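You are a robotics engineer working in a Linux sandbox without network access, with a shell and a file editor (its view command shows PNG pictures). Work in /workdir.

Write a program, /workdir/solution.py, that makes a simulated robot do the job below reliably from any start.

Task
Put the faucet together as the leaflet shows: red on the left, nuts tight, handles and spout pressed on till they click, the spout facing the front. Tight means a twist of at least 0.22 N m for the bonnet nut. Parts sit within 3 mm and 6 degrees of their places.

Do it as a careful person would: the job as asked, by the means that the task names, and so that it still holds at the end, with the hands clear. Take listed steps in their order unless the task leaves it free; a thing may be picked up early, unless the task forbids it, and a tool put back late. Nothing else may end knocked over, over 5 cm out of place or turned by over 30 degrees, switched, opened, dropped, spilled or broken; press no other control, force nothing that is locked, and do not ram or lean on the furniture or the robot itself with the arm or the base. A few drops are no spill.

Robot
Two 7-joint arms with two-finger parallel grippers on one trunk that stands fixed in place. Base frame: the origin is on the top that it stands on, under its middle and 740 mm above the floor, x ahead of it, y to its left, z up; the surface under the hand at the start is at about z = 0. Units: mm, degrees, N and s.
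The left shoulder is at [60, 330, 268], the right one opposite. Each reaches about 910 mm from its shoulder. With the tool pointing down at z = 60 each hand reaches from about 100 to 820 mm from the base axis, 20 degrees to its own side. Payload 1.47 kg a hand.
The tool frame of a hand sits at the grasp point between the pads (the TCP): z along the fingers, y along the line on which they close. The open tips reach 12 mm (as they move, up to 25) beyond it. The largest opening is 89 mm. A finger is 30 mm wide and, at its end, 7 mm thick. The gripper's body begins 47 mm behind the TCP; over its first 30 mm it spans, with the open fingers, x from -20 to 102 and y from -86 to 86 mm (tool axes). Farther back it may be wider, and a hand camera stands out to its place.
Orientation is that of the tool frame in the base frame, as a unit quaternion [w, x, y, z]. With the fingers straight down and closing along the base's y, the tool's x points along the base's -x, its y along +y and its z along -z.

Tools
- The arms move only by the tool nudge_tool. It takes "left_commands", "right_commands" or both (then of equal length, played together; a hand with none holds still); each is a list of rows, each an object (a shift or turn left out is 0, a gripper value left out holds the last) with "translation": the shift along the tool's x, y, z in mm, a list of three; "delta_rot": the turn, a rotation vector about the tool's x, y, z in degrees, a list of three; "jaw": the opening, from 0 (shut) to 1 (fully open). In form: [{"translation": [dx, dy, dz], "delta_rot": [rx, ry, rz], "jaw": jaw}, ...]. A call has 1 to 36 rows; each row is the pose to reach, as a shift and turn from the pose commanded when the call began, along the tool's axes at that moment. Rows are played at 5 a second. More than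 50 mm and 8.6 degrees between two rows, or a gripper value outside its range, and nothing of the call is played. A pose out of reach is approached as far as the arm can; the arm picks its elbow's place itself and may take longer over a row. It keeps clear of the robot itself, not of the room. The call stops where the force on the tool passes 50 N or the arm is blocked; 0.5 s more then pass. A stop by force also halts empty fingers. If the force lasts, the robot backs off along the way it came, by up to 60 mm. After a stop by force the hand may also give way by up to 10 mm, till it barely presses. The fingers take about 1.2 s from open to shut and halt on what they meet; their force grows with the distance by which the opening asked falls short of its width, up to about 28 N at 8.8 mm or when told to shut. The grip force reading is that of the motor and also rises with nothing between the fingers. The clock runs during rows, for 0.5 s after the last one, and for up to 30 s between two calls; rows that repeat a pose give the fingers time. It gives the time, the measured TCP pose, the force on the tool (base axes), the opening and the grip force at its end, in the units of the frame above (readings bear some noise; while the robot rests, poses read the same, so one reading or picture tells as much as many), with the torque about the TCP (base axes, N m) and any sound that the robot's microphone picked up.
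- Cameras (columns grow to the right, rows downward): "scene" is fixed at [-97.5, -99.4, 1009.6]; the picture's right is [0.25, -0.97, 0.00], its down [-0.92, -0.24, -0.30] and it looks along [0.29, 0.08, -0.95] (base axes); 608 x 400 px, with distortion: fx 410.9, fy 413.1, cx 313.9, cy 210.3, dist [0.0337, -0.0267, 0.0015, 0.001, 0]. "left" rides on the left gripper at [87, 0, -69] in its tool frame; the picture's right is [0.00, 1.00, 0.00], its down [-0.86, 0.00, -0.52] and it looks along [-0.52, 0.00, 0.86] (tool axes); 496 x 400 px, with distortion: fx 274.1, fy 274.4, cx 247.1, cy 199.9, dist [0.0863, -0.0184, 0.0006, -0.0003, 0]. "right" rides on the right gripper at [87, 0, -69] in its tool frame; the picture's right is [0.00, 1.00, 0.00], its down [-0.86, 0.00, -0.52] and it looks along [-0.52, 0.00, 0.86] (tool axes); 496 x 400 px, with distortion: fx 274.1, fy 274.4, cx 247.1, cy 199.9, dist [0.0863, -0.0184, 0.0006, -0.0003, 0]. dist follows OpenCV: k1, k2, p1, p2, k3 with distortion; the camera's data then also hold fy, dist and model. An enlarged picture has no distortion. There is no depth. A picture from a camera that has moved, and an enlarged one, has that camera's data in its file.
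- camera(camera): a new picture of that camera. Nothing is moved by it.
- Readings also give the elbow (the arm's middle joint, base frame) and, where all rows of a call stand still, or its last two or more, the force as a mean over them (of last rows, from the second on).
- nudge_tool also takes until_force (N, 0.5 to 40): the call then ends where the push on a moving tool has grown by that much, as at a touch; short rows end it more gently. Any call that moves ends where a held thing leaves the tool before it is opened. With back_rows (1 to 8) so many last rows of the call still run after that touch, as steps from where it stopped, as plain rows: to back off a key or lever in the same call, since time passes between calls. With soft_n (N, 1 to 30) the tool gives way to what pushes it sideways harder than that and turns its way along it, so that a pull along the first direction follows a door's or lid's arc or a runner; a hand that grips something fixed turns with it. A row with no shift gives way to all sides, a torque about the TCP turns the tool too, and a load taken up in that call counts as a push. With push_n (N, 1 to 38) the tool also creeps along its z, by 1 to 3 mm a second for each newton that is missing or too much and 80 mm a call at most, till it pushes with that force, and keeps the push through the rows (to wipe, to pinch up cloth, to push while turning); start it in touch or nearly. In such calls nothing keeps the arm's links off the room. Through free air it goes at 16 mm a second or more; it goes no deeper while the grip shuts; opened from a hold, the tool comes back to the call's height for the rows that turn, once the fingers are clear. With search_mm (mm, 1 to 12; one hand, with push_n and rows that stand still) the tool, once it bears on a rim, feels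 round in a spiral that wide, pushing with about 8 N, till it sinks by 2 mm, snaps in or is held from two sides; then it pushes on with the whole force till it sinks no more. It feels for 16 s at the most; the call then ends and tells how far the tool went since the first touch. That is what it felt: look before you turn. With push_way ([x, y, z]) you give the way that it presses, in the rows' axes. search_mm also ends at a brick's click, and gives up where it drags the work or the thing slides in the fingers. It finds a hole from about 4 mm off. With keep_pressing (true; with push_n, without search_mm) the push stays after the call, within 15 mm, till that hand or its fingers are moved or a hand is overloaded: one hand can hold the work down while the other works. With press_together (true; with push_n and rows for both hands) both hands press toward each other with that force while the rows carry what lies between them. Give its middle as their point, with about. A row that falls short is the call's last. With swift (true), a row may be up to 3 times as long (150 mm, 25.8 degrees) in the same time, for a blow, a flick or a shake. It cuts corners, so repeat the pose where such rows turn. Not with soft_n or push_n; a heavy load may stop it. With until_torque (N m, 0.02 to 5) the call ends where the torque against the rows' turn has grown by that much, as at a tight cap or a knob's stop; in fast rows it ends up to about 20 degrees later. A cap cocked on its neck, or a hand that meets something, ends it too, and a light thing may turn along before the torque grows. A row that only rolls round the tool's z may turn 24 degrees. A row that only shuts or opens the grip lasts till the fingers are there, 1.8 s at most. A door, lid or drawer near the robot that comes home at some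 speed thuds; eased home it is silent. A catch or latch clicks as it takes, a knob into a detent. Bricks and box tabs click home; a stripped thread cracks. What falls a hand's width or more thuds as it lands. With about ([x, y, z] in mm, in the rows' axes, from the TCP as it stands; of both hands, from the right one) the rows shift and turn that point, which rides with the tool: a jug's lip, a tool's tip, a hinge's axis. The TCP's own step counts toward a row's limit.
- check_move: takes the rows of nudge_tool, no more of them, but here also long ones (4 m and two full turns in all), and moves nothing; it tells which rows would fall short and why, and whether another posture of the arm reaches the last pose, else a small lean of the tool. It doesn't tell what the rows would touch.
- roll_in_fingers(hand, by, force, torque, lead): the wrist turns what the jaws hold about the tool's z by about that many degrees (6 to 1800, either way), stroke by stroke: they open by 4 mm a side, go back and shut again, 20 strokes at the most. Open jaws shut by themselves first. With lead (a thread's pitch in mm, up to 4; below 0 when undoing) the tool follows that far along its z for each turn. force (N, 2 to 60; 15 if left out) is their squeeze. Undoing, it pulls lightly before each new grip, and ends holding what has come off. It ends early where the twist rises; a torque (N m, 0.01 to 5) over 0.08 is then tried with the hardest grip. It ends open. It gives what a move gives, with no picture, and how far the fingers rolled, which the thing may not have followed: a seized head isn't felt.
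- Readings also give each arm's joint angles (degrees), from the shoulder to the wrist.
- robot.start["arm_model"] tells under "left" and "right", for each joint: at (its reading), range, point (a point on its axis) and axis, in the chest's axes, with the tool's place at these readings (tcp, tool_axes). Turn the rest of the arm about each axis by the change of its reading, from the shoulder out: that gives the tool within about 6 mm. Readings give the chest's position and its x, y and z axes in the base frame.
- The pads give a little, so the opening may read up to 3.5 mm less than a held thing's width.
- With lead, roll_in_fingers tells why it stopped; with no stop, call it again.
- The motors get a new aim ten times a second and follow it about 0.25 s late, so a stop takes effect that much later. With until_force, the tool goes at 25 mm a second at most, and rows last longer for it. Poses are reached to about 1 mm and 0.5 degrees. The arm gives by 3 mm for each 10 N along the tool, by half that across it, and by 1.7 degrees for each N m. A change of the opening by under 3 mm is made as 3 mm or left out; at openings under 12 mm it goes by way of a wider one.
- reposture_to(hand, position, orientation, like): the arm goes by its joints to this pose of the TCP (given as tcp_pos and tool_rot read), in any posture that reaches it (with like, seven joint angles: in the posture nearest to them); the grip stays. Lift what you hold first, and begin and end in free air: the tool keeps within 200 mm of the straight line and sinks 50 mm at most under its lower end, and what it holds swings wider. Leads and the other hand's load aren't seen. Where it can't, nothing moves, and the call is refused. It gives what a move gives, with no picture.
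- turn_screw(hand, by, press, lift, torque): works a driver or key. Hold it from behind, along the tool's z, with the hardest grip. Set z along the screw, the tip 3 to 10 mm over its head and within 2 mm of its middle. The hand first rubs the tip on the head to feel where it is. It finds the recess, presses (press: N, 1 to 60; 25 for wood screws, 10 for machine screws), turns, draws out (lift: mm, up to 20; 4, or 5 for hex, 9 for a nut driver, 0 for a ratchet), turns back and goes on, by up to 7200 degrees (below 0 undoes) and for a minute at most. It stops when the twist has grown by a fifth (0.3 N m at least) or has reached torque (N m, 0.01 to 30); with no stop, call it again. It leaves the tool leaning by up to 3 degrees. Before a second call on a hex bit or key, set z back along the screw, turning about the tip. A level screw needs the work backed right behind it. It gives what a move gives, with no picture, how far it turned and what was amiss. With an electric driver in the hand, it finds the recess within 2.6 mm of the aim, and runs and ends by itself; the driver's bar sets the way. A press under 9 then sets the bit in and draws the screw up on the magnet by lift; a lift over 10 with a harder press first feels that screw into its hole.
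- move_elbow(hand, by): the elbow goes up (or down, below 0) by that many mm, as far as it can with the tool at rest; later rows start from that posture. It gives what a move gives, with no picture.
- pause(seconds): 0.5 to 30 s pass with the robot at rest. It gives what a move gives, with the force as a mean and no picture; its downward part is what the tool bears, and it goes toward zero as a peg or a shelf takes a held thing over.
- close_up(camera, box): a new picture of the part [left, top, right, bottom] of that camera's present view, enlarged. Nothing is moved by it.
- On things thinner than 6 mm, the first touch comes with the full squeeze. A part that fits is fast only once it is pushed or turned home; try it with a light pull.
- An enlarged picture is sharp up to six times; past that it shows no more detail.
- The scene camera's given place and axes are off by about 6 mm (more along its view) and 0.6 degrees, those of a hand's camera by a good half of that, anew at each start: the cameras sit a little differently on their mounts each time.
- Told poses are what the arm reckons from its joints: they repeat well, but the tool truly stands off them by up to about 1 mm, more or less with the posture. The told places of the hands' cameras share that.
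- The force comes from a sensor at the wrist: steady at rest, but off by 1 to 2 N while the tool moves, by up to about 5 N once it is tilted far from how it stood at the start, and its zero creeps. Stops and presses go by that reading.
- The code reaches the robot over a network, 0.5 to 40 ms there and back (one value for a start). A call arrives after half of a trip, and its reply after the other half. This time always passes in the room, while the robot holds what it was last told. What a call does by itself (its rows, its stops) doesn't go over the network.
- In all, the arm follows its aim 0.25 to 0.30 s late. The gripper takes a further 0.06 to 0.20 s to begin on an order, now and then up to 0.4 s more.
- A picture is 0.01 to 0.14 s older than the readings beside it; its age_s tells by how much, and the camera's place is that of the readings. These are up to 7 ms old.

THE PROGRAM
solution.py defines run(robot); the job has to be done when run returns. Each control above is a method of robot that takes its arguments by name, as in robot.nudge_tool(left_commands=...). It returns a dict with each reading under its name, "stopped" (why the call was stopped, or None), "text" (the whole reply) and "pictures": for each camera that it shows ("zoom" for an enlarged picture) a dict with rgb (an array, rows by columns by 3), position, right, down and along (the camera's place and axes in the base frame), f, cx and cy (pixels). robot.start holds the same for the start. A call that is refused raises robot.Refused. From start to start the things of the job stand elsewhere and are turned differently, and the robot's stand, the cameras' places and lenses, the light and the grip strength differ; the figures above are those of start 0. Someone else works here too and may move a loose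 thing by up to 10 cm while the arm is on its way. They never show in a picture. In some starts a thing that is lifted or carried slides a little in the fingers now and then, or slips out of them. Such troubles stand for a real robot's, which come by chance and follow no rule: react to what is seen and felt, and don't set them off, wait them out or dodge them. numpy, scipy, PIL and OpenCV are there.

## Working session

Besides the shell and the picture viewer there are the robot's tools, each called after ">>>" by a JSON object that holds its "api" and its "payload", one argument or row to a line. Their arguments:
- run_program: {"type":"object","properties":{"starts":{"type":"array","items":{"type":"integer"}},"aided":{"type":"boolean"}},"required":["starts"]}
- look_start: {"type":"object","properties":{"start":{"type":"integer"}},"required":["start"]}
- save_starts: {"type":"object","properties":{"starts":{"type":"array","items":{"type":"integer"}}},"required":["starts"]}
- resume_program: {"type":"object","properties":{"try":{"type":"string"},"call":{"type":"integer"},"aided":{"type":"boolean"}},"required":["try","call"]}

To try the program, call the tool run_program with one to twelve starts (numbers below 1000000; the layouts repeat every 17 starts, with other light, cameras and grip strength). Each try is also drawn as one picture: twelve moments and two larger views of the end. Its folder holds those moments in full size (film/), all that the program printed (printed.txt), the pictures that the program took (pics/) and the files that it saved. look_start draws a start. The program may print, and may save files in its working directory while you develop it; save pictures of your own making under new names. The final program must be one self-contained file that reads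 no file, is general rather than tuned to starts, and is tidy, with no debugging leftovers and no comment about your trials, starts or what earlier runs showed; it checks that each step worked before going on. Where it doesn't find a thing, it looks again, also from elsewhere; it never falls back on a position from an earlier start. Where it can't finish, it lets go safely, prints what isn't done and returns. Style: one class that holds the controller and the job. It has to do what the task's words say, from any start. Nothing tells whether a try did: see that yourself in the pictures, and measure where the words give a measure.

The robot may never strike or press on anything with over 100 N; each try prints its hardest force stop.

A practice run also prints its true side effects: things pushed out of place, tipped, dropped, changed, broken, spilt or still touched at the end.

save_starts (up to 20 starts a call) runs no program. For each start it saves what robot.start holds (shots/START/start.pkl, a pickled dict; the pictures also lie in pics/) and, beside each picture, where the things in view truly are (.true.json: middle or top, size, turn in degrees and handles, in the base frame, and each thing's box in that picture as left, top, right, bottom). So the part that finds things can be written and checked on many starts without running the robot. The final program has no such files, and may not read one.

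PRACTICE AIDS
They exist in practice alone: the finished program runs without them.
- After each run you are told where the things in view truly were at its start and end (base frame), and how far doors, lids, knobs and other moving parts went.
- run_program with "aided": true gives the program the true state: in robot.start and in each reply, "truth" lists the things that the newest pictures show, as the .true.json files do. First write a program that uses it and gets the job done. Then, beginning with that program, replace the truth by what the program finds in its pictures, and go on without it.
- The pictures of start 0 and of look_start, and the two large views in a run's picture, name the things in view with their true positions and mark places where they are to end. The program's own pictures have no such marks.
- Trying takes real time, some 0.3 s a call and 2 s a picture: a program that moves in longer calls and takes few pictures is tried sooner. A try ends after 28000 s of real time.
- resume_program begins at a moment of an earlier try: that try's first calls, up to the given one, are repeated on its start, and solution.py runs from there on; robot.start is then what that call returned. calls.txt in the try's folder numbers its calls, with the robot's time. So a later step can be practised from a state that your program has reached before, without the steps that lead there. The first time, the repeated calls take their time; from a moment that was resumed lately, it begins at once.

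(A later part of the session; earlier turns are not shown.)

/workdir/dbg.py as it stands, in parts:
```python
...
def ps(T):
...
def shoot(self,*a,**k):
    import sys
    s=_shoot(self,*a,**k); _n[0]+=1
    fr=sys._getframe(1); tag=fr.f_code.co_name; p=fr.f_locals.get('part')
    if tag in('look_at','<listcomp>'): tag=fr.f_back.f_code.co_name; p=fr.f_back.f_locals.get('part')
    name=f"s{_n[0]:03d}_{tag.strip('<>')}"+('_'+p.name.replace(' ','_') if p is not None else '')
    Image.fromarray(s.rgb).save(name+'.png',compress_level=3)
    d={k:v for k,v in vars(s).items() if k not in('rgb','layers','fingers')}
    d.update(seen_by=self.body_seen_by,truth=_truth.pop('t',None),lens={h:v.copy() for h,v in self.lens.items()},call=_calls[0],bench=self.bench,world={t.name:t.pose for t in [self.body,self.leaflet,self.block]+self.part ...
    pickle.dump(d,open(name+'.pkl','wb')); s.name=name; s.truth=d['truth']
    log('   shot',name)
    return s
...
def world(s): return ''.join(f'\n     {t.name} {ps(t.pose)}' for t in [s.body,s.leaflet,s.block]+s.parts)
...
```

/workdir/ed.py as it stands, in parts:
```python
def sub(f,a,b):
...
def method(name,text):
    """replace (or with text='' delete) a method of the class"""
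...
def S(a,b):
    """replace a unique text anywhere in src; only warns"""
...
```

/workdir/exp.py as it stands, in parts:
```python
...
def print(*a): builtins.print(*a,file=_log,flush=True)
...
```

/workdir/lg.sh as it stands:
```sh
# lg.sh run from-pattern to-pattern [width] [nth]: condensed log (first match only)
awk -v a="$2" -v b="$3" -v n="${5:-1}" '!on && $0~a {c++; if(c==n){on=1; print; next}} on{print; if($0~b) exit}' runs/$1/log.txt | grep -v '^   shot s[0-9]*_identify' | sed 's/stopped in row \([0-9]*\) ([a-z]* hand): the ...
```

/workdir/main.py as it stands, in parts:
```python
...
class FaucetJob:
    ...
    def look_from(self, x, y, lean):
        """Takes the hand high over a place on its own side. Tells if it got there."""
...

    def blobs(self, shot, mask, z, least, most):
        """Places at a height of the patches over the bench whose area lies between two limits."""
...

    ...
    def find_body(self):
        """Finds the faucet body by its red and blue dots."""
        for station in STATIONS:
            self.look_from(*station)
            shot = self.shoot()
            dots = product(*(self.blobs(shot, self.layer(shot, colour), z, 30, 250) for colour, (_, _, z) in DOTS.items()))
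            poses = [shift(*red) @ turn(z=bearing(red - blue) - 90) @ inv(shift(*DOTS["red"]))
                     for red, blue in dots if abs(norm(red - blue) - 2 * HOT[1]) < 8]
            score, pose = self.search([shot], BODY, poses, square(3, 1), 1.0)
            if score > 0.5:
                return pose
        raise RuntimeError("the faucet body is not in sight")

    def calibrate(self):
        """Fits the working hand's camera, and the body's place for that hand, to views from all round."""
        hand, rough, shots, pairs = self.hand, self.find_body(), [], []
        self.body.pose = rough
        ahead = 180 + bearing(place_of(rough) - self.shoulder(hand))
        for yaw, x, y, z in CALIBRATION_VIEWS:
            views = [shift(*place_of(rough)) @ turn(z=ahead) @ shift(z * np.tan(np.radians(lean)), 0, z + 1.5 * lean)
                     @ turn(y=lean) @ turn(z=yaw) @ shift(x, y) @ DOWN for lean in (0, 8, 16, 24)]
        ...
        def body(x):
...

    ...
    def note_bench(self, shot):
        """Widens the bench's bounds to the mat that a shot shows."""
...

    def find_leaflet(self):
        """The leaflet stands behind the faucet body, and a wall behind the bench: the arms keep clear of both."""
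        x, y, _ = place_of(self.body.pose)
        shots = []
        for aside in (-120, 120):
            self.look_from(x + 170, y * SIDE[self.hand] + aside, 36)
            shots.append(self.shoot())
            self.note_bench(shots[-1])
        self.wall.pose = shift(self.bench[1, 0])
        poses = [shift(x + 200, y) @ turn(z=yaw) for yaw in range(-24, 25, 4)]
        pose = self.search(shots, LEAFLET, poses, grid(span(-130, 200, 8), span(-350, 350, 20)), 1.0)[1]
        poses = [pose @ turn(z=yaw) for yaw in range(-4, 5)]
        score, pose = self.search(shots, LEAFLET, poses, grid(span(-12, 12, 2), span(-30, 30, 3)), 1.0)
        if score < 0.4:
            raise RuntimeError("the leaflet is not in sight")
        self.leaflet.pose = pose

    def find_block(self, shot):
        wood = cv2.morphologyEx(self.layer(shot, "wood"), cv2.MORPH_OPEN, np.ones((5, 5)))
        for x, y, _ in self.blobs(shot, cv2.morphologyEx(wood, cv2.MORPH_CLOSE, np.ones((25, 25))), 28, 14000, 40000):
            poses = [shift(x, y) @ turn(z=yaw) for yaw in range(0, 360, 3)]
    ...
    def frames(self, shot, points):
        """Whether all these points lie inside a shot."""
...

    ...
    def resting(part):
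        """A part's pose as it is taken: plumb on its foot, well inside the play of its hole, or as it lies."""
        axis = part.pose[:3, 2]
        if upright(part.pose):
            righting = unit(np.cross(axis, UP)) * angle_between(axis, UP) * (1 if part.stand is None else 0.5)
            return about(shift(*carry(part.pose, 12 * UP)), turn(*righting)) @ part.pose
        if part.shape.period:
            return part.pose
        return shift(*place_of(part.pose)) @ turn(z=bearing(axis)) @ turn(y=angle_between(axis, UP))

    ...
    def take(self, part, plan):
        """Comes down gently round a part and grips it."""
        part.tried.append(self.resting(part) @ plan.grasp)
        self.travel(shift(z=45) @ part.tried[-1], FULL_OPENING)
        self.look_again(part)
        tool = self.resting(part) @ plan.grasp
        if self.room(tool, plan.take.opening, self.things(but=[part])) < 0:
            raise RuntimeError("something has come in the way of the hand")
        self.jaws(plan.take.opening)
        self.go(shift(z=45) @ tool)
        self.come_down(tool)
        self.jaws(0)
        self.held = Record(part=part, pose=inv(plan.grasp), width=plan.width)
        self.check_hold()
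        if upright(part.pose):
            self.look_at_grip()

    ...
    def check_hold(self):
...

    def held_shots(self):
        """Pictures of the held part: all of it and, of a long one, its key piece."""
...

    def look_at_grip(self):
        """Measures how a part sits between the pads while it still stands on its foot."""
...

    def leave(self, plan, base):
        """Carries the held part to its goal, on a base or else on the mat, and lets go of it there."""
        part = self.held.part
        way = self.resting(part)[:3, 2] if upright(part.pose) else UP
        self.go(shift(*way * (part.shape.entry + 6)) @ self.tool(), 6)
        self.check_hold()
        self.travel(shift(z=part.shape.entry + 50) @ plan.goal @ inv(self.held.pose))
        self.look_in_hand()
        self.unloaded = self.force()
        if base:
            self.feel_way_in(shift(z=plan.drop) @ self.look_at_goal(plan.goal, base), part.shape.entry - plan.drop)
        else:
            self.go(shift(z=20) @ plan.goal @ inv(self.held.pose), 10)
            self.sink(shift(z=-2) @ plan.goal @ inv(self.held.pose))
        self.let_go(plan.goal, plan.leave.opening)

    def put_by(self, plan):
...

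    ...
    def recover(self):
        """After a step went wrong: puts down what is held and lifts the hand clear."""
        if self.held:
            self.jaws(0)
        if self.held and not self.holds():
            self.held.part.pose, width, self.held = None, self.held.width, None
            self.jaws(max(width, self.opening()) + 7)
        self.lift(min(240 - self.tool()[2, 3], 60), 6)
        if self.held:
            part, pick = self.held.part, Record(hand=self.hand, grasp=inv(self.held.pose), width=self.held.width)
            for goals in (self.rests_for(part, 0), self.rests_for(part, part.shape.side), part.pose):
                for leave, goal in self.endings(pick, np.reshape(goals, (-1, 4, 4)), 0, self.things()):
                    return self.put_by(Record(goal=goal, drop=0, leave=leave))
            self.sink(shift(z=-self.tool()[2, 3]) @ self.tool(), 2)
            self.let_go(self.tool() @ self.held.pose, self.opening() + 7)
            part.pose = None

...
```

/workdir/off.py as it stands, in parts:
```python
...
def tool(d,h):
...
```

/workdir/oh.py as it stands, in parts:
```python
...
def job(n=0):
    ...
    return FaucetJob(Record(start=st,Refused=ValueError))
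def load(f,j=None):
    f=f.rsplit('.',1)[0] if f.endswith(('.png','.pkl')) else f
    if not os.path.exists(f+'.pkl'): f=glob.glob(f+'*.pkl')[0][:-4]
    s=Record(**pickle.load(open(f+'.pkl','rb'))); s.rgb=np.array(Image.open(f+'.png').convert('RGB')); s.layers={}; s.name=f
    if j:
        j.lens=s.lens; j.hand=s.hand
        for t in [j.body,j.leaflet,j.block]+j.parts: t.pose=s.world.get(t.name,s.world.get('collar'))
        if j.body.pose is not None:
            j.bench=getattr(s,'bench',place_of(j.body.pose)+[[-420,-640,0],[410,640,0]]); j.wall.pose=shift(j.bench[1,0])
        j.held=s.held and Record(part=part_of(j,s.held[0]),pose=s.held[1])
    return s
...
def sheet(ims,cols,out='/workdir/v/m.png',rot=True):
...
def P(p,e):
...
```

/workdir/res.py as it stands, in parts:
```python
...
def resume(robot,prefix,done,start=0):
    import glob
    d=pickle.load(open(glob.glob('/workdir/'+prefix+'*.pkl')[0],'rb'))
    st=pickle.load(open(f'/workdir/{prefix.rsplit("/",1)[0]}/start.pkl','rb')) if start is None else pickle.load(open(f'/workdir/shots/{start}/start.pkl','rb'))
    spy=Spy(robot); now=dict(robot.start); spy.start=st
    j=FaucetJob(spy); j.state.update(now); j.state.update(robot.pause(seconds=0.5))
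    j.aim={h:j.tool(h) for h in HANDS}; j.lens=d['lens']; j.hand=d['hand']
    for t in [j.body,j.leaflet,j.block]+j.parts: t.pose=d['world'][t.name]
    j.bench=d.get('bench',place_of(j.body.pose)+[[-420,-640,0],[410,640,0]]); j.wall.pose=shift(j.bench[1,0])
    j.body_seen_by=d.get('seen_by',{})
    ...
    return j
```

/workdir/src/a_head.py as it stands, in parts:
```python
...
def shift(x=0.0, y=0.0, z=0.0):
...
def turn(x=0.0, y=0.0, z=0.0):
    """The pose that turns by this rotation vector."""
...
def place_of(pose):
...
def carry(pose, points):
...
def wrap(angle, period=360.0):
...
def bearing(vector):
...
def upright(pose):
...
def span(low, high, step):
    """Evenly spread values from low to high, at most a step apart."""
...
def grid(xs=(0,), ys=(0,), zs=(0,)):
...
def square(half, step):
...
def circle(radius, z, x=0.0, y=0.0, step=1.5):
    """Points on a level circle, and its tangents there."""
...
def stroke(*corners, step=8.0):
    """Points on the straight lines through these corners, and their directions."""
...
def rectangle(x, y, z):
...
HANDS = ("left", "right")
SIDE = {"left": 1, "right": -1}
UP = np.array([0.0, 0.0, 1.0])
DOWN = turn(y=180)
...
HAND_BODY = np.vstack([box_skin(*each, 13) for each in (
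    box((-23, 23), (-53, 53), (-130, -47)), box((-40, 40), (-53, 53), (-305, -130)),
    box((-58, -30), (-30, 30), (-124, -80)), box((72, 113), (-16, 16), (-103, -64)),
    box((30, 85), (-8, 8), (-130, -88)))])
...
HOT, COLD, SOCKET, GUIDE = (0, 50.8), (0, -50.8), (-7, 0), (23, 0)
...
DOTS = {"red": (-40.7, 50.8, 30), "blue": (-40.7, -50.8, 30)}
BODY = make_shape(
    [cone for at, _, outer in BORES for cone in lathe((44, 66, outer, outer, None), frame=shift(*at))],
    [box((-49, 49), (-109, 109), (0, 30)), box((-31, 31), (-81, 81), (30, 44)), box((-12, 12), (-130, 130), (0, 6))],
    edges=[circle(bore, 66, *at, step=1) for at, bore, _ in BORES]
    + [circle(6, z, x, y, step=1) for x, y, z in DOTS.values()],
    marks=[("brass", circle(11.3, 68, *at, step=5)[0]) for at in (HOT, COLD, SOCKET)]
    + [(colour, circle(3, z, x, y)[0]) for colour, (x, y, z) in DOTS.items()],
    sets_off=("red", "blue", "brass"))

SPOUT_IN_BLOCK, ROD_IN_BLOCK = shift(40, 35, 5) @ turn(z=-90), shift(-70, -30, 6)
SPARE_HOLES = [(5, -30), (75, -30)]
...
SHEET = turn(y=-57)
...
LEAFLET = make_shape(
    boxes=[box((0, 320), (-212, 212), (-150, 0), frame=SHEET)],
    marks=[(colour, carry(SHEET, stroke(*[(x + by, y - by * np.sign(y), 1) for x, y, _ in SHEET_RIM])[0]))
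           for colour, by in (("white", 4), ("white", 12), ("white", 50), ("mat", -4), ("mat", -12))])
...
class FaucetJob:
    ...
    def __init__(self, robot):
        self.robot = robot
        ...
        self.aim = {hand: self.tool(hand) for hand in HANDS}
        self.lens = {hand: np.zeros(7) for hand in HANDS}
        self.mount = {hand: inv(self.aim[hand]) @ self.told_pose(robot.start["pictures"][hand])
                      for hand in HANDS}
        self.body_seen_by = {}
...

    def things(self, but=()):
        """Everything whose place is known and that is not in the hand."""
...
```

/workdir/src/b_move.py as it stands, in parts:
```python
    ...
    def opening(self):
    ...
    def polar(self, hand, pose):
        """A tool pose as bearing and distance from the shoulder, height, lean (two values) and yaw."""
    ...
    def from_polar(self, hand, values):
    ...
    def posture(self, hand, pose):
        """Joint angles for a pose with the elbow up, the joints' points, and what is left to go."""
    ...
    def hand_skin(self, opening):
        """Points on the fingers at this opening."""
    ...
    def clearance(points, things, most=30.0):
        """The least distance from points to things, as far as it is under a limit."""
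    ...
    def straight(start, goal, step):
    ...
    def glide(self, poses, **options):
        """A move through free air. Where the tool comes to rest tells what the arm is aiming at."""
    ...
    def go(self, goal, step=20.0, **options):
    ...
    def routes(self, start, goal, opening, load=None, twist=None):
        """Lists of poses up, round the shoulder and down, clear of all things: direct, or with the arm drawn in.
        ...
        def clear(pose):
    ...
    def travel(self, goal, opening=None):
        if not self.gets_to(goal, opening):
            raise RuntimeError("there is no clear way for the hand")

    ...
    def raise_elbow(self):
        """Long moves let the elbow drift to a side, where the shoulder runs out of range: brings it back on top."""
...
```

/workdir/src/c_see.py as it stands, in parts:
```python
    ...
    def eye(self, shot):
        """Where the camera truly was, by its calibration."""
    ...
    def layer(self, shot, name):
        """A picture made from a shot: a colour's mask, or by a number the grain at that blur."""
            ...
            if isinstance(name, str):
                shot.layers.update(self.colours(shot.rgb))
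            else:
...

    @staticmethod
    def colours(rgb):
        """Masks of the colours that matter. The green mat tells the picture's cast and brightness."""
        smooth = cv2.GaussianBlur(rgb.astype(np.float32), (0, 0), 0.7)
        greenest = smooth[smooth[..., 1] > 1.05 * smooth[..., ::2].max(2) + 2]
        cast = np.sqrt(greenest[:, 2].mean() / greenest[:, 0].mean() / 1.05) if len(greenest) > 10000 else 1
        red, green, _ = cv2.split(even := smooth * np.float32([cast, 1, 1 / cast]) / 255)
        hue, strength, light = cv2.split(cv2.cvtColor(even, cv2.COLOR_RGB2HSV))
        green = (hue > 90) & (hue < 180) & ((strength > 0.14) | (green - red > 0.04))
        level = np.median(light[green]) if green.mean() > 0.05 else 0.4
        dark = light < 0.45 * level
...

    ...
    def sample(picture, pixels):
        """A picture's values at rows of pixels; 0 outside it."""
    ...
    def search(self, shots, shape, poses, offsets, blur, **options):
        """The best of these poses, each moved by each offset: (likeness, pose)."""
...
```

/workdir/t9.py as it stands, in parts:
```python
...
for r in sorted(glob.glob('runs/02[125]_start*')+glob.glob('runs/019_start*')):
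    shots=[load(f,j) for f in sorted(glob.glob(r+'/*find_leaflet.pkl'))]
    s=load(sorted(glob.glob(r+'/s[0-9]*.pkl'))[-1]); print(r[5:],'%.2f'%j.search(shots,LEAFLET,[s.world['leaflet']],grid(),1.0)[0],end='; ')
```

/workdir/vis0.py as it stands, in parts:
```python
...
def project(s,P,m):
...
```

```bash
cd /workdir && cat > e1.py <<'EOF'
from ed import *
S('shot.layers.update(self.colours(shot.rgb))','shot.layers.update(self.colours(shot.rgb, self.gains[shot.hand]))')
S('''    def colours(rgb):
        """Masks of the colours that matter. The green mat tells the picture's cast and brightness."""
        smooth = cv2.GaussianBlur(rgb.astype(np.float32), (0, 0), 0.7)
        greenest = smooth[smooth[..., 1] > 1.05 * smooth[..., ::2].max(2) + 2]
        cast = np.sqrt(greenest[:, 2].mean() / greenest[:, 0].mean() / 1.05) if len(greenest) > 10000 else 1
        red, green, _ = cv2.split(even := smooth * np.float32([cast, 1, 1 / cast]) / 255)
        hue, strength, light = cv2.split(cv2.cvtColor(even, cv2.COLOR_RGB2HSV))
        green = (hue > 90) & (hue < 180) & ((strength > 0.14) | (green - red > 0.04))
''','''    def colours(rgb, gains):
        """Masks of the colours that matter. The gains undo the camera's cast; the green mat tells the brightness."""
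        smooth = cv2.GaussianBlur(rgb.astype(np.float32), (0, 0), 0.7)
        even = np.minimum(smooth * gains / 255, gains.min()).astype(np.float32)
        hue, strength, light = cv2.split(cv2.cvtColor(even, cv2.COLOR_RGB2HSV))
        green = (hue > 90) & (hue < 180) & ((strength > 0.14) | (even[..., 1] - even[..., 0] > 0.04))
''')
S('''        self.lens = {hand: np.zeros(7) for hand in HANDS}
''','''        self.lens = {hand: np.zeros(7) for hand in HANDS}
        self.gains = {hand: np.ones(3) for hand in HANDS}
''')
S('''            if score > 0.5:
                return pose
        raise RuntimeError("the faucet body is not in sight")
''','''            if score > 0.5:
                self.balance(shot, pose)
                return pose
        raise RuntimeError("the faucet body is not in sight")

    def balance(self, shot, body):
        """The speckled slab under the faucet body is grey: it tells the camera's colour cast."""
        seen = self.sample(self.layer(shot, "smooth"), self.project(shot, carry(body, SLAB_RIM[None]))[0])[0] + 1
        seen = seen[seen.sum(1) >= np.median(seen.sum(1))]
        self.gains[shot.hand] = SLAB_GREY * np.median(seen[:, 1:2] / seen, 0)
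''')
S('''SPOUT_IN_BLOCK, ROD_IN_BLOCK = ''','''SLAB_RIM = np.vstack([rectangle(49 - by, 109 - 1.5 * by, 30)[0] for by in (4, 7, 10, 13)])
SLAB_GREY = np.array([1.03, 1.0, 0.95])

SPOUT_IN_BLOCK, ROD_IN_BLOCK = ''')
S('''    sets_off=("red", "blue", "brass"))

SLAB''','''    sets_off=("red", "blue", "brass"))
SLAB''')
method('find_leaflet','''
    def find_leaflet(self):
        """The leaflet stands behind the faucet body, and a wall behind the bench: the arms keep clear of both."""
        x, y, _ = place_of(self.body.pose)
        for asides in ((-120, 120), (-20, 240), (20, -240)):
            shots = []
            for aside in asides:
                self.look_from(x + 170, y * SIDE[self.hand] + aside, 36)
                shots.append(self.shoot())
                self.note_bench(shots[-1])
            self.wall.pose = shift(self.bench[1, 0])
            poses = [shift(x + 200, y) @ turn(z=yaw) for yaw in range(-24, 25, 4)]
            pose = self.search(shots, LEAFLET, poses, grid(span(-130, 200, 8), span(-350, 350, 20)), 1.0)[1]
            poses = [pose @ turn(z=yaw) for yaw in range(-4, 5)]
            score, pose = self.search(shots, LEAFLET, poses, grid(span(-12, 12, 2), span(-30, 30, 3)), 1.0)
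            if score > 0.4:
                self.leaflet.pose = pose
                return
        raise RuntimeError("the leaflet is not in sight")
''')
sub('dbg.py',"d.update(seen_by=self.body_seen_by,","d.update(gains=dict(self.gains),seen_by=self.body_seen_by,")
sub('res.py',"j.lens=d['lens'];","j.lens=d['lens']; j.gains=d.get('gains',j.gains);")
sub('oh.py',"        j.lens=s.lens; j.hand=s.hand\n","        j.gains=dict(getattr(s,'gains',None) or gains_of(os.path.dirname(f))); j.lens=s.lens; j.hand=s.hand\n")
sub('oh.py',"def load(f,j=None):",'''_G={}
def gains_of(d):
    if d not in _G:
        j=job(0)
        for f in sorted(glob.glob(d+'/*find_body.pkl')):
            k=int(f.split('/s')[-1][:3]); s=load(f); s2=load(d+f'/s{k+1:03d}')
            if s2.world['faucet body'] is not None: j.balance(s,s2.world['faucet body'])
        _G[d]=j.gains
    return _G[d]
def load(f,j=None):''')
EOF
python3 e1.py; cat > t8.py <<'EOF'
from oh import *
j=job(0); seen=set(); out=[]
rng=np.random.default_rng(1)
for d in sorted(glob.glob('runs/02*')):
    n=d.split('start')[1]
    fs=sorted(glob.glob(d+'/*find_leaflet.pkl'))[:2]
    if n in seen or not fs: continue
    seen.add(n)
    shots=[load(f,j) for f in fs]
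    x,y,_=place_of(j.body.pose)
    poses = [shift(x + 200, y) @ turn(z=yaw) for yaw in range(-24, 25, 4)]
    sc,pose = j.search(shots, LEAFLET, poses, grid(span(-130, 200, 8), span(-350, 350, 20)), 1.0)
    sc, pose = j.search(shots, LEAFLET, [pose @ turn(z=yaw) for yaw in range(-4, 5)], grid(span(-12, 12, 2), span(-30, 30, 3)), 1.0)
    j.bench=np.zeros((2,3)); [j.note_bench(s) for s in shots]
    g=j.gains['left']; bs=[]
    for cast in ([1,1,1],rng.uniform(.85,1.15,3),rng.uniform(.85,1.15,3)):
        shot=load(d+'/s001',j); j.gains={h:np.ones(3) for h in HANDS}
        shot.rgb=np.clip(shot.rgb*np.array(cast),0,255).astype(np.uint8)
        dots = product(*(j.blobs(shot, j.layer(shot, colour), z, 30, 250) for colour, (_, _, z) in DOTS.items()))
        poses = [shift(*red) @ turn(z=bearing(red - blue) - 90) @ inv(shift(*DOTS["red"])) for red, blue in dots if abs(norm(red - blue) - 2 * HOT[1]) < 8]
        bs.append(j.search([shot], BODY, poses, square(3, 1), 1.0)[0])
    print(n,g,f'leaflet {sc:.2f}',ps(pose),'wall',round(j.bench[1,0]-x),'body',np.array(bs))
EOF
python3 t8.py
```

```text
11 [1.   1.   0.99] leaflet 0.84 [518.6,52.5,0.0][0.0,0.0,7.0] wall 420 body [0.92 0.87 0.19]
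13 [1.04 1.   0.98] leaflet 0.84 [500.0,176.1,0.0][0.0,0.0,-3.0] wall 410 body [0.86 0.86 0.75]
7 [1.02 1.   0.96] leaflet 0.77 [560.0,-359.6,0.0][0.0,0.0,4.0] wall 410 body [0.87 0.86 0.78]
9 [1.   1.   1.01] leaflet 0.80 [537.6,-48.9,0.0][0.0,0.0,0.0] wall 411 body [0.89 0.87 0.86]
0 [1.   1.   1.07] leaflet 0.88 [504.5,-79.7,0.0][0.0,0.0,3.0] wall 410 body [0.95 0.92 0.85]
1 [1.   1.   1.05] leaflet 0.80 [575.0,-137.1,0.0][0.0,0.0,0.0] wall 411 body [0.89 0.52 0.89]
2 [1.   1.   0.98] leaflet 0.80 [565.9,-299.9,0.0][0.0,0.0,-2.0] wall 410 body [0.9  0.86 0.79]
3 [1.01 1.   0.99] leaflet 0.76 [548.0,-68.7,0.0][0.0,0.0,1.0] wall 410 body [0.9  0.55 0.88]
6 [0.98 1.   1.01] leaflet 0.84 [563.6,23.3,0.0][0.0,0.0,-1.0] wall 410 body [0.93 0.84 0.21]
8 [0.98 1.   1.03] leaflet 0.83 [473.3,54.7,0.0][0.0,0.0,1.0] wall 400 body [0.93 0.68 0.92]
10 [1.04 1.   0.97] leaflet 0.86 [543.7,83.7,0.0][0.0,0.0,-5.0] wall 410 body [0.93 0.69 0.93]
12 [1.   1.   1.02] leaflet 0.76 [540.2,112.1,0.0][0.0,0.0,-1.0] wall 410 body [0.9  0.77 0.18]
14 [1.01 1.   0.96] leaflet 0.80 [509.3,96.0,0.0][0.0,0.0,5.0] wall 411 body [0.94 0.58 0.63]
15 [0.99 1.   1.03] leaflet 0.80 [519.7,-12.0,0.0][0.0,0.0,-4.0] wall 410 body [0.9  0.89 0.83]
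16 [1.   1.   1.01] leaflet 0.83 [564.4,-23.0,0.0][0.0,0.0,0.0] wall 409 body [0.88 0.52 0.84]
51 [1.16 1.   0.94] leaflet 0.88 [507.5,-79.3,0.0][0.0,0.0,3.0] wall 409 body [0.79 0.87 0.64]
52 [1.03 1.   0.98] leaflet 0.81 [575.3,-137.1,0.0][0.0,0.0,-1.0] wall 410 body [0.88 0.85 0.89]
53 [1.07 1.   0.96] leaflet 0.81 [566.3,-295.1,0.0][0.0,0.0,-3.0] wall 409 body [0.84 0.87 0.84]
54 [1.07 1.   0.97] leaflet 0.78 [548.7,-71.7,0.0][0.0,0.0,1.0] wall 419 body [ 0.87  0.23 -1.  ]
55 [1.03 1.   1.  ] leaflet 0.81 [515.4,69.6,0.0][0.0,0.0,3.0] wall 410 body [0.95 0.18 0.95]
56 [1.05 1.   0.97] leaflet 0.82 [498.3,79.3,0.0][0.0,0.0,3.0] wall 420 body [0.92 0.91 0.91]
57 [1.02 1.   0.99] leaflet 0.87 [564.0,23.1,0.0][0.0,0.0,-1.0] wall 410 body [0.91 0.88 0.88]
58 [0.99 1.   1.  ] leaflet 0.76 [561.7,-360.1,0.0][0.0,0.0,3.0] wall 410 body [0.88 0.87 0.85]
59 [0.97 1.   1.02] leaflet 0.82 [474.2,53.9,0.0][0.0,0.0,1.0] wall 399 body [0.94 0.86 0.68]
```

```bash
cd /workdir && sh lg.sh 027_start56 'choose cold trim' '@@@' 230 | grep -v 'shot' | head -40
```

```text
 choose cold trim bell left take [25.8,-188.1,43.9][0.0,-26.0,-30.0] 3.6 o63.6 leave [323.0,-52.1,87.9][0.0,-26.0,149.9] 4.3 o63.6 drop 0
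   #388 703.9 l nudge32  [25.0,-188.4,89.1][-0.3,-25.9,-29.9] F[-0.5,0.8,-1.7] o88.8 g0.0  
   #389 704.8 l move_0 {'by': 150} [25.3,-188.3,89.0][-0.3,-25.9,-29.9] F[-0.4,0.8,-1.7] o88.8 g0.1  ['left hand out of reach,approached as far as the arm can: row 1']
 locate cold trim bell 0.90 [26.6,-189.5,0.0][0.0,0.0,0.0] from [28.5,-189.7,0.0][0.0,0.0,0.0]
   #392 706.4 l nudge1  [25.3,-188.3,89.0][-0.3,-25.9,-29.9] F[-0.4,0.8,-1.7] o64.0 g0.1  
   #393 707.4 l nudge2  [23.3,-188.1,88.9][-0.3,-25.9,-29.9] F[-0.4,0.8,-1.9] o64.0 g0.1  
   #394 709.9 l nudge10 {'until_force': 6} [24.3,-187.8,44.6][-0.3,-25.9,-29.9] F[-0.4,0.7,-1.9] o64.0 g0.0  
   #395 711.8 l nudge1  [23.6,-188.0,44.1][0.1,-25.8,-30.0] F[-0.3,0.5,-1.6] o41.6 g27.5  
 look_at_grip cold trim bell [-17.3,0.0,-40.5][13.7,22.3,32.7]
 take ok
   #397 714.9 l nudge12  [23.5,-187.8,108.8][0.1,-25.8,-30.0] F[-0.6,0.6,-2.7] o41.6 g27.1  
 !leave: there is no clear way for the hand
 !install: there is no clear way for the hand
   #398 716.0 l nudge1  [23.8,-187.8,108.6][0.1,-25.8,-30.0] F[-0.6,0.5,-2.5] o41.6 g27.1  
   #400 719.0 l nudge12  [24.4,-188.1,169.1][0.1,-25.8,-30.0] F[-0.6,0.7,-2.5] o41.6 g27.3  
   #401 722.4 l nudge12  [24.3,-187.7,233.6][-0.0,-25.8,-29.9] F[-0.4,0.6,-2.6] o41.6 g26.9  
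 !leave: there is no clear way for the hand
 !recover: there is no clear way for the hand
   #402 723.4 l nudge1  [24.4,-187.6,233.2][0.1,-25.8,-30.0] F[-0.5,0.7,-2.4] o41.6 g26.6  
   #404 724.6 l nudge3  [24.4,-188.5,240.1][0.1,-25.8,-30.0] F[-0.6,0.7,-2.5] o41.6 g26.7  
   #405 728.0 l nudge12  [24.5,-188.9,304.1][0.1,-25.8,-30.1] F[-0.5,0.7,-2.3] o41.6 g27.5  
 !leave: there is no clear way for the hand
 !recover: there is no clear way for the hand
   #406 729.0 l nudge1  [24.6,-188.8,304.0][0.1,-25.8,-30.0] F[-0.5,0.8,-2.4] o41.6 g26.9  
   #408 730.0 l nudge2  [24.6,-188.8,304.0][0.1,-25.8,-30.0] F[-0.6,0.9,-2.6] o41.6 g27.3  
   #409 733.3 l nudge12  [24.4,-188.7,367.7][0.1,-25.8,-30.0] F[-0.6,0.7,-2.5] o41.6 g26.8  
 !leave: there is no clear way for the hand
 !recover: there is no clear way for the hand
   #410 734.4 l nudge1  [24.6,-188.7,367.6][0.1,-25.8,-30.0] F[-0.5,0.7,-2.7] o41.6 g27.3  
   #412 735.4 l nudge2  [24.6,-188.7,367.6][0.1,-25.8,-30.0] F[-0.6,0.8,-2.6] o41.6 g26.6  
   #413 738.7 l nudge12  [24.5,-188.9,431.8][0.1,-25.8,-30.1] F[-0.6,0.7,-2.5] o41.6 g27.0  
 !leave: there is no clear way for the hand
 !recover: there is no clear way for the hand
   #414 739.8 l nudge1  [24.7,-188.8,431.8][0.1,-25.8,-30.0] F[-0.6,0.6,-2.4] o41.6 g26.7  
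   #416 740.8 l nudge2  [24.7,-188.9,431.8][0.1,-25.8,-30.0] F[-0.4,0.8,-2.5] o41.6 g27.4  
   #417 744.1 l nudge12  [24.5,-189.1,495.9][0.1,-25.8,-30.1] F[-0.5,0.7,-2.4] o41.6 g26.9  
 !leave: there is no clear way for the hand
 !recover: there is no clear way for the hand
   #418 745.2 l nudge1  [24.7,-189.0,495.7][0.1,-25.8,-30.0] F[-0.6,0.8,-2.6] o41.6 g27.2  
   #420 746.2 l nudge2  [24.7,-189.1,495.7][0.1,-25.8,-30.0] F[-0.4,0.7,-2.5] o41.6 g26.9  
```

```bash
cd /workdir && cat > e1.py <<'EOF'
from ed import *
S('''            shot = self.shoot()
            dots = product(*(self.blobs(shot, self.layer(shot, colour), z, 30, 250) for colour, (_, _, z) in DOTS.items()))
''','''            shot = self.shoot()
            self.balance(shot)
            dots = product(*(self.blobs(shot, self.layer(shot, colour), at[2], 30, 250) for colour, at in DOTS.items()))
''')
method('balance','''
    def balance(self, shot, body=None):
        """Notes a camera's colour cast: roughly by the green mat, and well by the faucet body's grey slab."""
        smooth = self.layer(shot, "smooth") + 1
        if body is None:
            greenness = smooth[..., 1] / (smooth.sum(2) + 40)
            colour, seen = MAT_GREEN, smooth[greenness > np.percentile(greenness, 60)]
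        else:
            seen = self.sample(smooth, self.project(shot, carry(body, SLAB_RIM[None]))[0])[0]
            colour, seen = SLAB_GREY, seen[seen.sum(1) > np.median(seen.sum(1))]
        self.gains[shot.hand] = colour * np.median(seen[:, 1:2] / seen, 0)
        shot.layers.clear()
''')
S('SLAB_GREY = np.array([1.03, 1.0, 0.95])','SLAB_GREY, MAT_GREEN = np.array([[1.03, 1.0, 0.95], [0.78, 1.0, 0.83]])')
EOF
python3 e1.py; sed -i 's/^        dots = product/        j.balance(shot); dots = product/; s/^    sc,pose = j.search(shots, LEAF.*/    pose=shift(); sc=0/; /^    sc, pose = j.search/d; s/bs.append(j.search(\[shot\], BODY, poses, square(3, 1), 1.0)\[0\])/&; g1=j.gains["left"]*cast\/cast[1]/; s/print(n,g,.*/print(n,g1\/g,np.array(bs),end=" | ")/' t8.py; python3 t8.py
cat > t9.py <<'EOF'
from oh import *
j=job(5)
f=sorted(glob.glob('runs/027_start56/*held_shots.pkl'))[-1]
s=load(f,j); print(f)
part=j.held.part
start=P([23.5,-187.8,108.8],[0.1,-25.8,-30])@DOWN; goal=P([323,-52,88+108],[0,-26,149.9])@DOWN
load=carry(j.held.pose,part.shape.skin)
for dx in (0,2,4,8):
  for z in (0,-64):
    st=shift(dx,0,z)@start
    print(dx,z,len(list(j.routes(st,goal,41.6,load,j.posture('left',st)[0][6]))),j.posture('left',st)[0])
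points = np.vstack([j.hand_skin(42)[::3], HAND_BODY,load])
for z in range(-64,300,30):
    st=shift(z=z)@start; print(z,j.clearance(carry(st,points),[j.stands]),j.posture('left',st)[0][3])
EOF
python3 t9.py
```

```text
11 [0.98 1.   0.98] [0.92 0.92 0.92] | 13 [0.99 1.   0.98] [0.87 0.87 0.87] | 7 [1.   1.   0.98] [0.89 0.89 0.87] | 9 [0.99 1.   0.98] [0.89 0.89 0.89] | 0 [0.98 1.   0.98] [0.95 0.95 0.93] | 1 [0.97 1.   1.01] [0.9  0.89 0.9 ] | 2 [0.98 1.   1.  ] [0.9 0.9 0.9] | 3 [0.99 1.   0.99] [0.9 0.9 0.9] | 6 [0.98 1.   0.99] [0.92 0.93 0.92] | 8 [0.99 1.   0.96] [0.92 0.92 0.94] | 10 [0.98 1.   0.97] [0.93 0.93 0.94] | 12 [0.98 1.   0.99] [0.88 0.89 0.88] | 14 [1.   1.   0.96] [0.94 0.94 0.94] | 15 [0.98 1.   0.97] [0.9  0.91 0.91] | 16 [0.97 1.   1.  ] [0.86 0.84 0.86] | 51 [0.98 1.   0.99] [0.92 0.91 0.91] | 52 [1.   1.   0.97] [0.89 0.89 0.89] | 53 [1.   1.   0.98] [0.88 0.88 0.87] | 54 [0.97 1.   1.  ] [0.9  0.89 0.89] | 55 [0.99 1.   1.02] [0.95 0.95 0.95] | 56 [0.99 1.   0.97] [0.94 0.95 0.94] | 57 [0.97 1.   1.01] [0.91 0.89 0.89] | 58 [0.98 1.   1.01] [0.89 0.88 0.88] | 59 [0.95 1.   0.98] [0.93 0.93 0.92] | runs/027_start56/s100_held_shots.pkl
0 0 0 [101.3   14.87   0.   122.66 -39.2   40.78 -78.86]
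0 -64 0 [100.2   23.03   0.   122.65 -46.64  34.31 -70.58]
2 0 0 [101.05  14.8    0.   122.78 -39.26  40.64 -79.01]
2 -64 0 [ 99.94  22.97   0.   122.75 -46.76  34.17 -70.69]
4 0 0 [100.8   14.73   0.   122.89 -39.33  40.49 -79.17]
4 -64 0 [ 99.69  22.92   0.   122.86 -46.87  34.04 -70.81]
8 0 1 [100.3   14.6    0.   123.11 -39.46  40.21 -79.48]
8 -64 1 [ 99.17  22.81   0.   123.05 -47.11  33.76 -71.04]
-64 30.0 122.64937993150711
-34 30.0 122.96678572862234
-4 28.414415202456198 122.73635391309972
26 28.414415202456325 122.0091160122509
56 28.414415202456226 120.65137360669775
86 27.430480590849157 118.78396344406644
116 27.007587863252482 116.40815158113325
146 27.007587863252425 113.53093137859628
176 27.007587863252425 110.15346520146474
206 27.007587863252553 106.26738203234615
236 27.007587863252482 101.85047196881463
266 27.00758786325268 96.86051570684889
296 27.00758786325261 91.22529411104733
```

```bash
cd /workdir && sh lg.sh 027_start59 'choose cold handle' 'not in sight' 200 | grep -v 'locate\|o88' | head -50; python3 - <<'EOF'
from oh import *
j=job(8)
ims=[]
pt=np.array([587,-135,19.])
for f in sorted(glob.glob('runs/027_start59/*glance*.pkl')):
    k=int(f.split('/s')[-1][:3])
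    s=Record(**pickle.load(open(f,'rb')))
    if s.world['cold handle'] is not None or k<100: continue
    s=load(f,j)
    if j.frames(s,pt+square(20,40)):
        e=place_of(j.eye(s)); 
        if any(norm(e-o)<30 for o,_ in ims): continue
        print(f,e); im=s.rgb.copy(); cv2.circle(im,tuple(np.round(j.project(s,pt)[0]).astype(int).tolist()),22,(255,0,255),1); ims.append((e,im))
sheet([i for _,i in ims[:6]],3)
EOF
```

```text
 choose cold handle right take [537.6,-252.4,35.6][0.0,-0.0,172.3] 0.0 o77.6 leave [368.9,-101.1,121.6][0.0,0.0,179.9] 1.5 o77.6 drop 0
   shot s157_glance
   shot s158_look_again_cold_handle
   #642 1092.4 r nudge1  [538.1,-252.4,80.8][-0.0,0.1,172.5] F[0.8,0.1,0.5] o78.0 g0.0  
   #643 1093.4 r nudge2  [539.2,-251.5,80.6][-0.0,0.1,172.5] F[0.6,-0.2,0.4] o78.0 g0.0  
   #644 1095.7 r nudge9 {'until_force': 6} [539.2,-252.0,35.8][-0.0,0.1,172.5] F[0.7,-0.1,0.5] o78.0 g0.0  
   #645 1097.6 r nudge1  [539.1,-252.1,36.0][-0.0,0.1,172.2] F[0.8,0.0,1.1] o55.9 g26.7  
   shot s159_held_shots
 look_at_grip cold handle [0.2,-0.3,-36.0][0.0,0.0,-180.0]
 take ok
   #647 1099.2 r nudge5  [539.7,-252.2,58.5][-0.0,0.1,172.2] F[0.7,0.1,-0.1] o55.9 g27.3  
   #649 1101.4 r nudge16  [484.1,-182.9,143.7][0.1,0.3,175.0] F[0.8,-0.2,0.5] o17.5 g1.5 stopped in row 8 (right hand): the held thing left the tool; the commanded pose is now the ['heard: thud']
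 !leave: a move ended early: stopped in row 8 (right hand): the held thing left the tool; the commanded pose is now the measured one
 !install: a move ended early: stopped in row 8 (right hand): the held thing left the tool; the commanded pose is now the measured one
   #650 1102.1 r nudge1  [484.0,-182.8,143.7][-0.0,0.3,175.0] F[0.8,-0.1,0.5] o0.0 g20.7  
   #651 1103.6 r nudge1  [484.0,-182.8,143.6][-0.0,0.3,175.0] F[0.6,0.0,0.4] o61.9 g0.0  
   #653 1106.4 r nudge11  [483.8,-183.3,203.8][-0.0,0.3,175.0] F[0.5,-0.1,0.6] o61.9 g0.1  
 recover ok
   shot s160_glance
   shot s171_glance
   shot s173_glance
   shot s178_examine_cold_handle
   shot s179_examine_cold_handle
   shot s180_examine_cold_handle
 fallen_pose cold handle [ 654. -308.   32.] 0.00 None
   shot s181_examine_cold_handle
   shot s182_examine_cold_handle
   shot s183_examine_cold_handle
 fallen_pose cold handle [ 646. -276.   72.] 0.00 None
   shot s184_examine_cold_handle
   shot s185_examine_cold_handle
   shot s186_examine_cold_handle
 fallen_pose cold handle [ 666. -336.    8.] 0.00 None
   shot s187_glance
   shot s196_glance
   shot s202_glance
   shot s203_glance
   shot s204_glance
   shot s211_glance
   shot s212_examine_cold_handle
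   shot s213_examine_cold_handle
   shot s214_examine_cold_handle
 fallen_pose cold handle [190. 128.  32.] 0.00 None
   shot s215_examine_cold_handle
   shot s216_examine_cold_handle
   shot s217_examine_cold_handle
 fallen_pose cold handle [214.  76.  32.] 0.15 [210.1,94.6,38.0][64.4,23.4,-31.5]
   shot s218_examine_cold_handle
   shot s219_examine_cold_handle
   shot s220_examine_cold_handle
runs/027_start59/s160_glance.pkl [609.94 -66.72 366.96]
runs/027_start59/s171_glance.pkl [ 344.92 -281.96  367.27]
runs/027_start59/s173_glance.pkl [ 666.34 -404.    367.2 ]
runs/027_start59/s187_glance.pkl [402.47   1.28 486.52]
runs/027_start59/s204_glance.pkl [ 420.28 -328.9   476.51]
```

View /workdir/v/m.png

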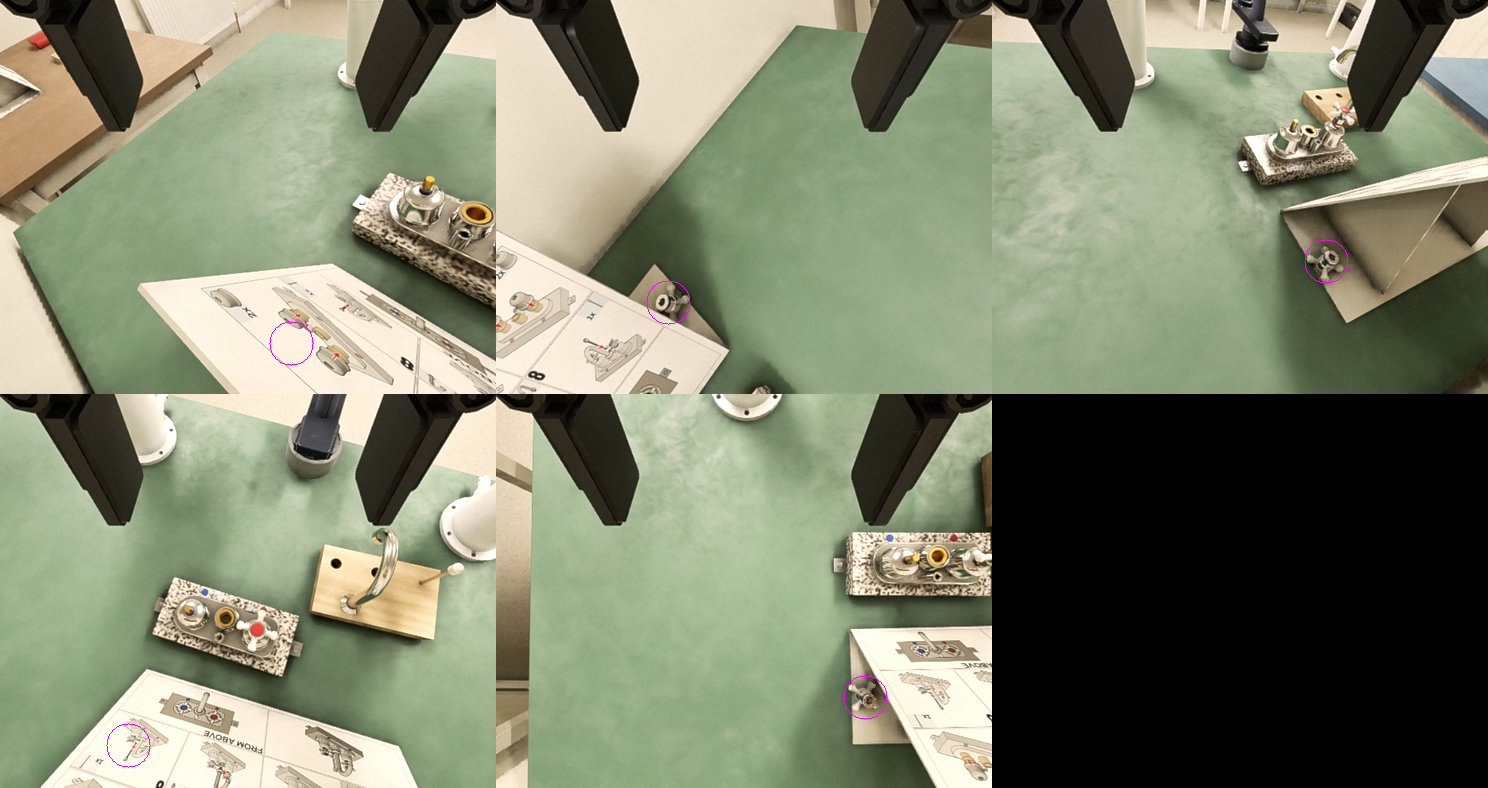

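```bash
cd /workdir && cat > e1.py <<'EOF'
from ed import *
method('routes','''
    def routes(self, start, goal, opening, load=None, twist=None, margin=18):
        """Lists of poses up, round the shoulder and down, that keep a margin from all things.

        They go directly, with the arm drawn in, or by way of the open bench ahead of the trunk.
        The wrist turns the way that keeps it inside its range. A load is points in the tool's frame.
        """
        hand, others = self.hand, self.things(but=[self.stands])
        a, b = self.polar(hand, start), self.polar(hand, goal)
        first, last = (self.posture(hand, pose)[0] for pose in (start, goal))
        twist = self.state[hand + "_joint angles"][6] if twist is None else twist
        spin = SIDE[hand] * (last[6] - twist - wrap(first[6] - twist)) + b[0] - a[0]
        b[5] = a[5] + spin + wrap(b[5] - a[5] - spin)
        points = np.vstack([self.hand_skin(opening)[::3], HAND_BODY] + ([] if load is None else [load]))
        ends = min(self.clearance(carry(pose, points), [self.stands]) for pose in (start, goal))

        def leg(here, there):
            change = abs(there - here)
            length = np.hypot(np.radians(change[0]) * max(here[1], there[1]), norm(change[1:3]))
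            rows = max(length / (40 if load is None else 25), (norm(change[3:5]) + change[5]) / 8, 1)
            return [self.from_polar(hand, here + t * (there - here)) for t in span(0, 1, 1 / rows)]

        def clear(pose):
            moved = carry(pose, points)
            return (moved[:, 2].min() > 70 and self.clearance(moved, others, margin) >= margin
                    and self.clearance(moved, [self.stands]) >= min(ends - 8, margin / 2))

        def arm_clear(pose):
            angles, joints, miss = self.posture(hand, pose)
            bent = miss < 1 and angles[3] > 21 + margin / 2 or first[3] < 36 and norm(place_of(pose - start)) < 60
            return bent and self.clearance(joints[5:], others, 99) >= 62 + margin

        for ahead, radius in product((False, True), (None, 480, 360)):
            for height in np.arange(min(a[2], b[2]), 460, 20):
                corners = [np.r_[end[:2], max(end[2], height), end[3:]] for end in (a, b)]
                inner = [np.r_[self.polar(hand, shift(max(220 - pose[0, 3], 0) * ahead) @ pose)[:2], corner[2:]]
                         for pose, corner in zip((start, goal), corners)]
                drawn = [np.r_[SIDE[hand] * max(SIDE[hand] * angle, -50), radius, z, 0, 0, yaw]
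                         for angle, _, z, _, _, yaw in inner if radius]
                corners[1:1] = [inner[0], *drawn, inner[1]] if ahead else drawn
                over = [pose for pair in zip(corners, corners[1:]) for pose in leg(*pair)]
                if all(map(clear, over)) and all(map(arm_clear, over[::2])):
                    yield self.straight(start, over[0], 30) + over[1:] + self.straight(over[-1], goal, 30)
                    break
''')
method('way_to','''
    def way_to(self, goal, opening=0.0, **options):
        """A route from here that the robot allows; else None."""
        load = carry(self.held.pose, self.held.part.shape.skin) if self.held else None
        routes = self.routes(self.aim[self.hand], goal, max(self.opening(), opening), load, **options)
        return next(filter(self.allowed, routes), None)
''')
method('gets_to','''
    def gets_to(self, goal, opening=None, **options):
        """Travels to a pose if there is a way to it. Tells if there was."""
        poses = self.way_to(goal, opening or 0, **options)
        if poses:
            self.glide(poses, opening=opening)
            self.raise_elbow()
        return bool(poses)
''')
S("if not self.gets_to(goal, opening):","if not (self.gets_to(goal, opening) or self.gets_to(goal, opening, margin=9)):")
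S('''        way = self.resting(part)[:3, 2] if upright(part.pose) else UP
        self.go(shift(*way * (part.shape.entry + 6)) @ self.tool(), 6)
        self.check_hold()
        self.travel(shift(z=part.shape.entry + 50) @ plan.goal @ inv(self.held.pose))
''','''        self.travel(self.hover(plan.goal))
''')
S('''    def leave(self, plan, base):''','''    def hover(self, goal):
        """The tool pose that has the held part well over a goal."""
        return shift(z=self.held.part.shape.entry + 50) @ goal @ inv(self.held.pose)

    def leave(self, plan, base):''')
S('''        if upright(part.pose):
            self.look_at_grip()
''','''        if upright(part.pose):
            self.look_at_grip()
        way = self.resting(part)[:3, 2] if upright(part.pose) else UP
        self.go(shift(*way * (part.shape.entry + 6)) @ self.tool(), 6)
        self.check_hold()
''')
S('"""Comes down gently round a part and grips it."""','"""Comes down gently round a part, grips it and lifts it free."""')
S('''self.things()):
                    return self.put_by(Record(goal=goal, drop=0, leave=leave))
''','''self.things())[:3]:
                    if self.way_to(self.hover(goal), margin=9):
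                        return self.put_by(Record(goal=goal, drop=0, leave=leave))
''')
EOF
python3 e1.py; python3 t9.py | head -9; cat > t10.py <<'EOF'
from oh import *
j=job(8); ims=[]
for k in (173,204):
    s=load(f'runs/027_start59/s{k}',j)
    L=j.leaflet.pose
    pts=np.vstack([stroke((0,-210,3),(180,-210,3),(180,210,3),step=5)[0],carry(SHEET,stroke((0,-210,0),(320,-210,0),(320,210,0),step=5)[0]),stroke((0,-168,3),(170,-168,3),(170,-168,255),step=5)[0]])
    k=3; im=cv2.resize(s.rgb,None,fx=k,fy=k,interpolation=cv2.INTER_CUBIC)
    px=j.project(s,carry(L,pts))[0]
    for q in px: cv2.circle(im,tuple(np.round((q+.5)*k-.5).astype(int).tolist()),1,(255,0,255),-1)
    ims.append(im[0:800,0:700])
sheet(ims,2)
EOF
python3 t10.py
```

```text
runs/027_start56/s100_held_shots.pkl
0 0 0 [101.3   14.87   0.   122.66 -39.2   40.78 -78.86]
0 -64 0 [100.2   23.03   0.   122.65 -46.64  34.31 -70.58]
2 0 0 [101.05  14.8    0.   122.78 -39.26  40.64 -79.01]
2 -64 0 [ 99.94  22.97   0.   122.75 -46.76  34.17 -70.69]
4 0 0 [100.8   14.73   0.   122.89 -39.33  40.49 -79.17]
4 -64 0 [ 99.69  22.92   0.   122.86 -46.87  34.04 -70.81]
8 0 1 [100.3   14.6    0.   123.11 -39.46  40.21 -79.48]
8 -64 1 [ 99.17  22.81   0.   123.05 -47.11  33.76 -71.04]
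```

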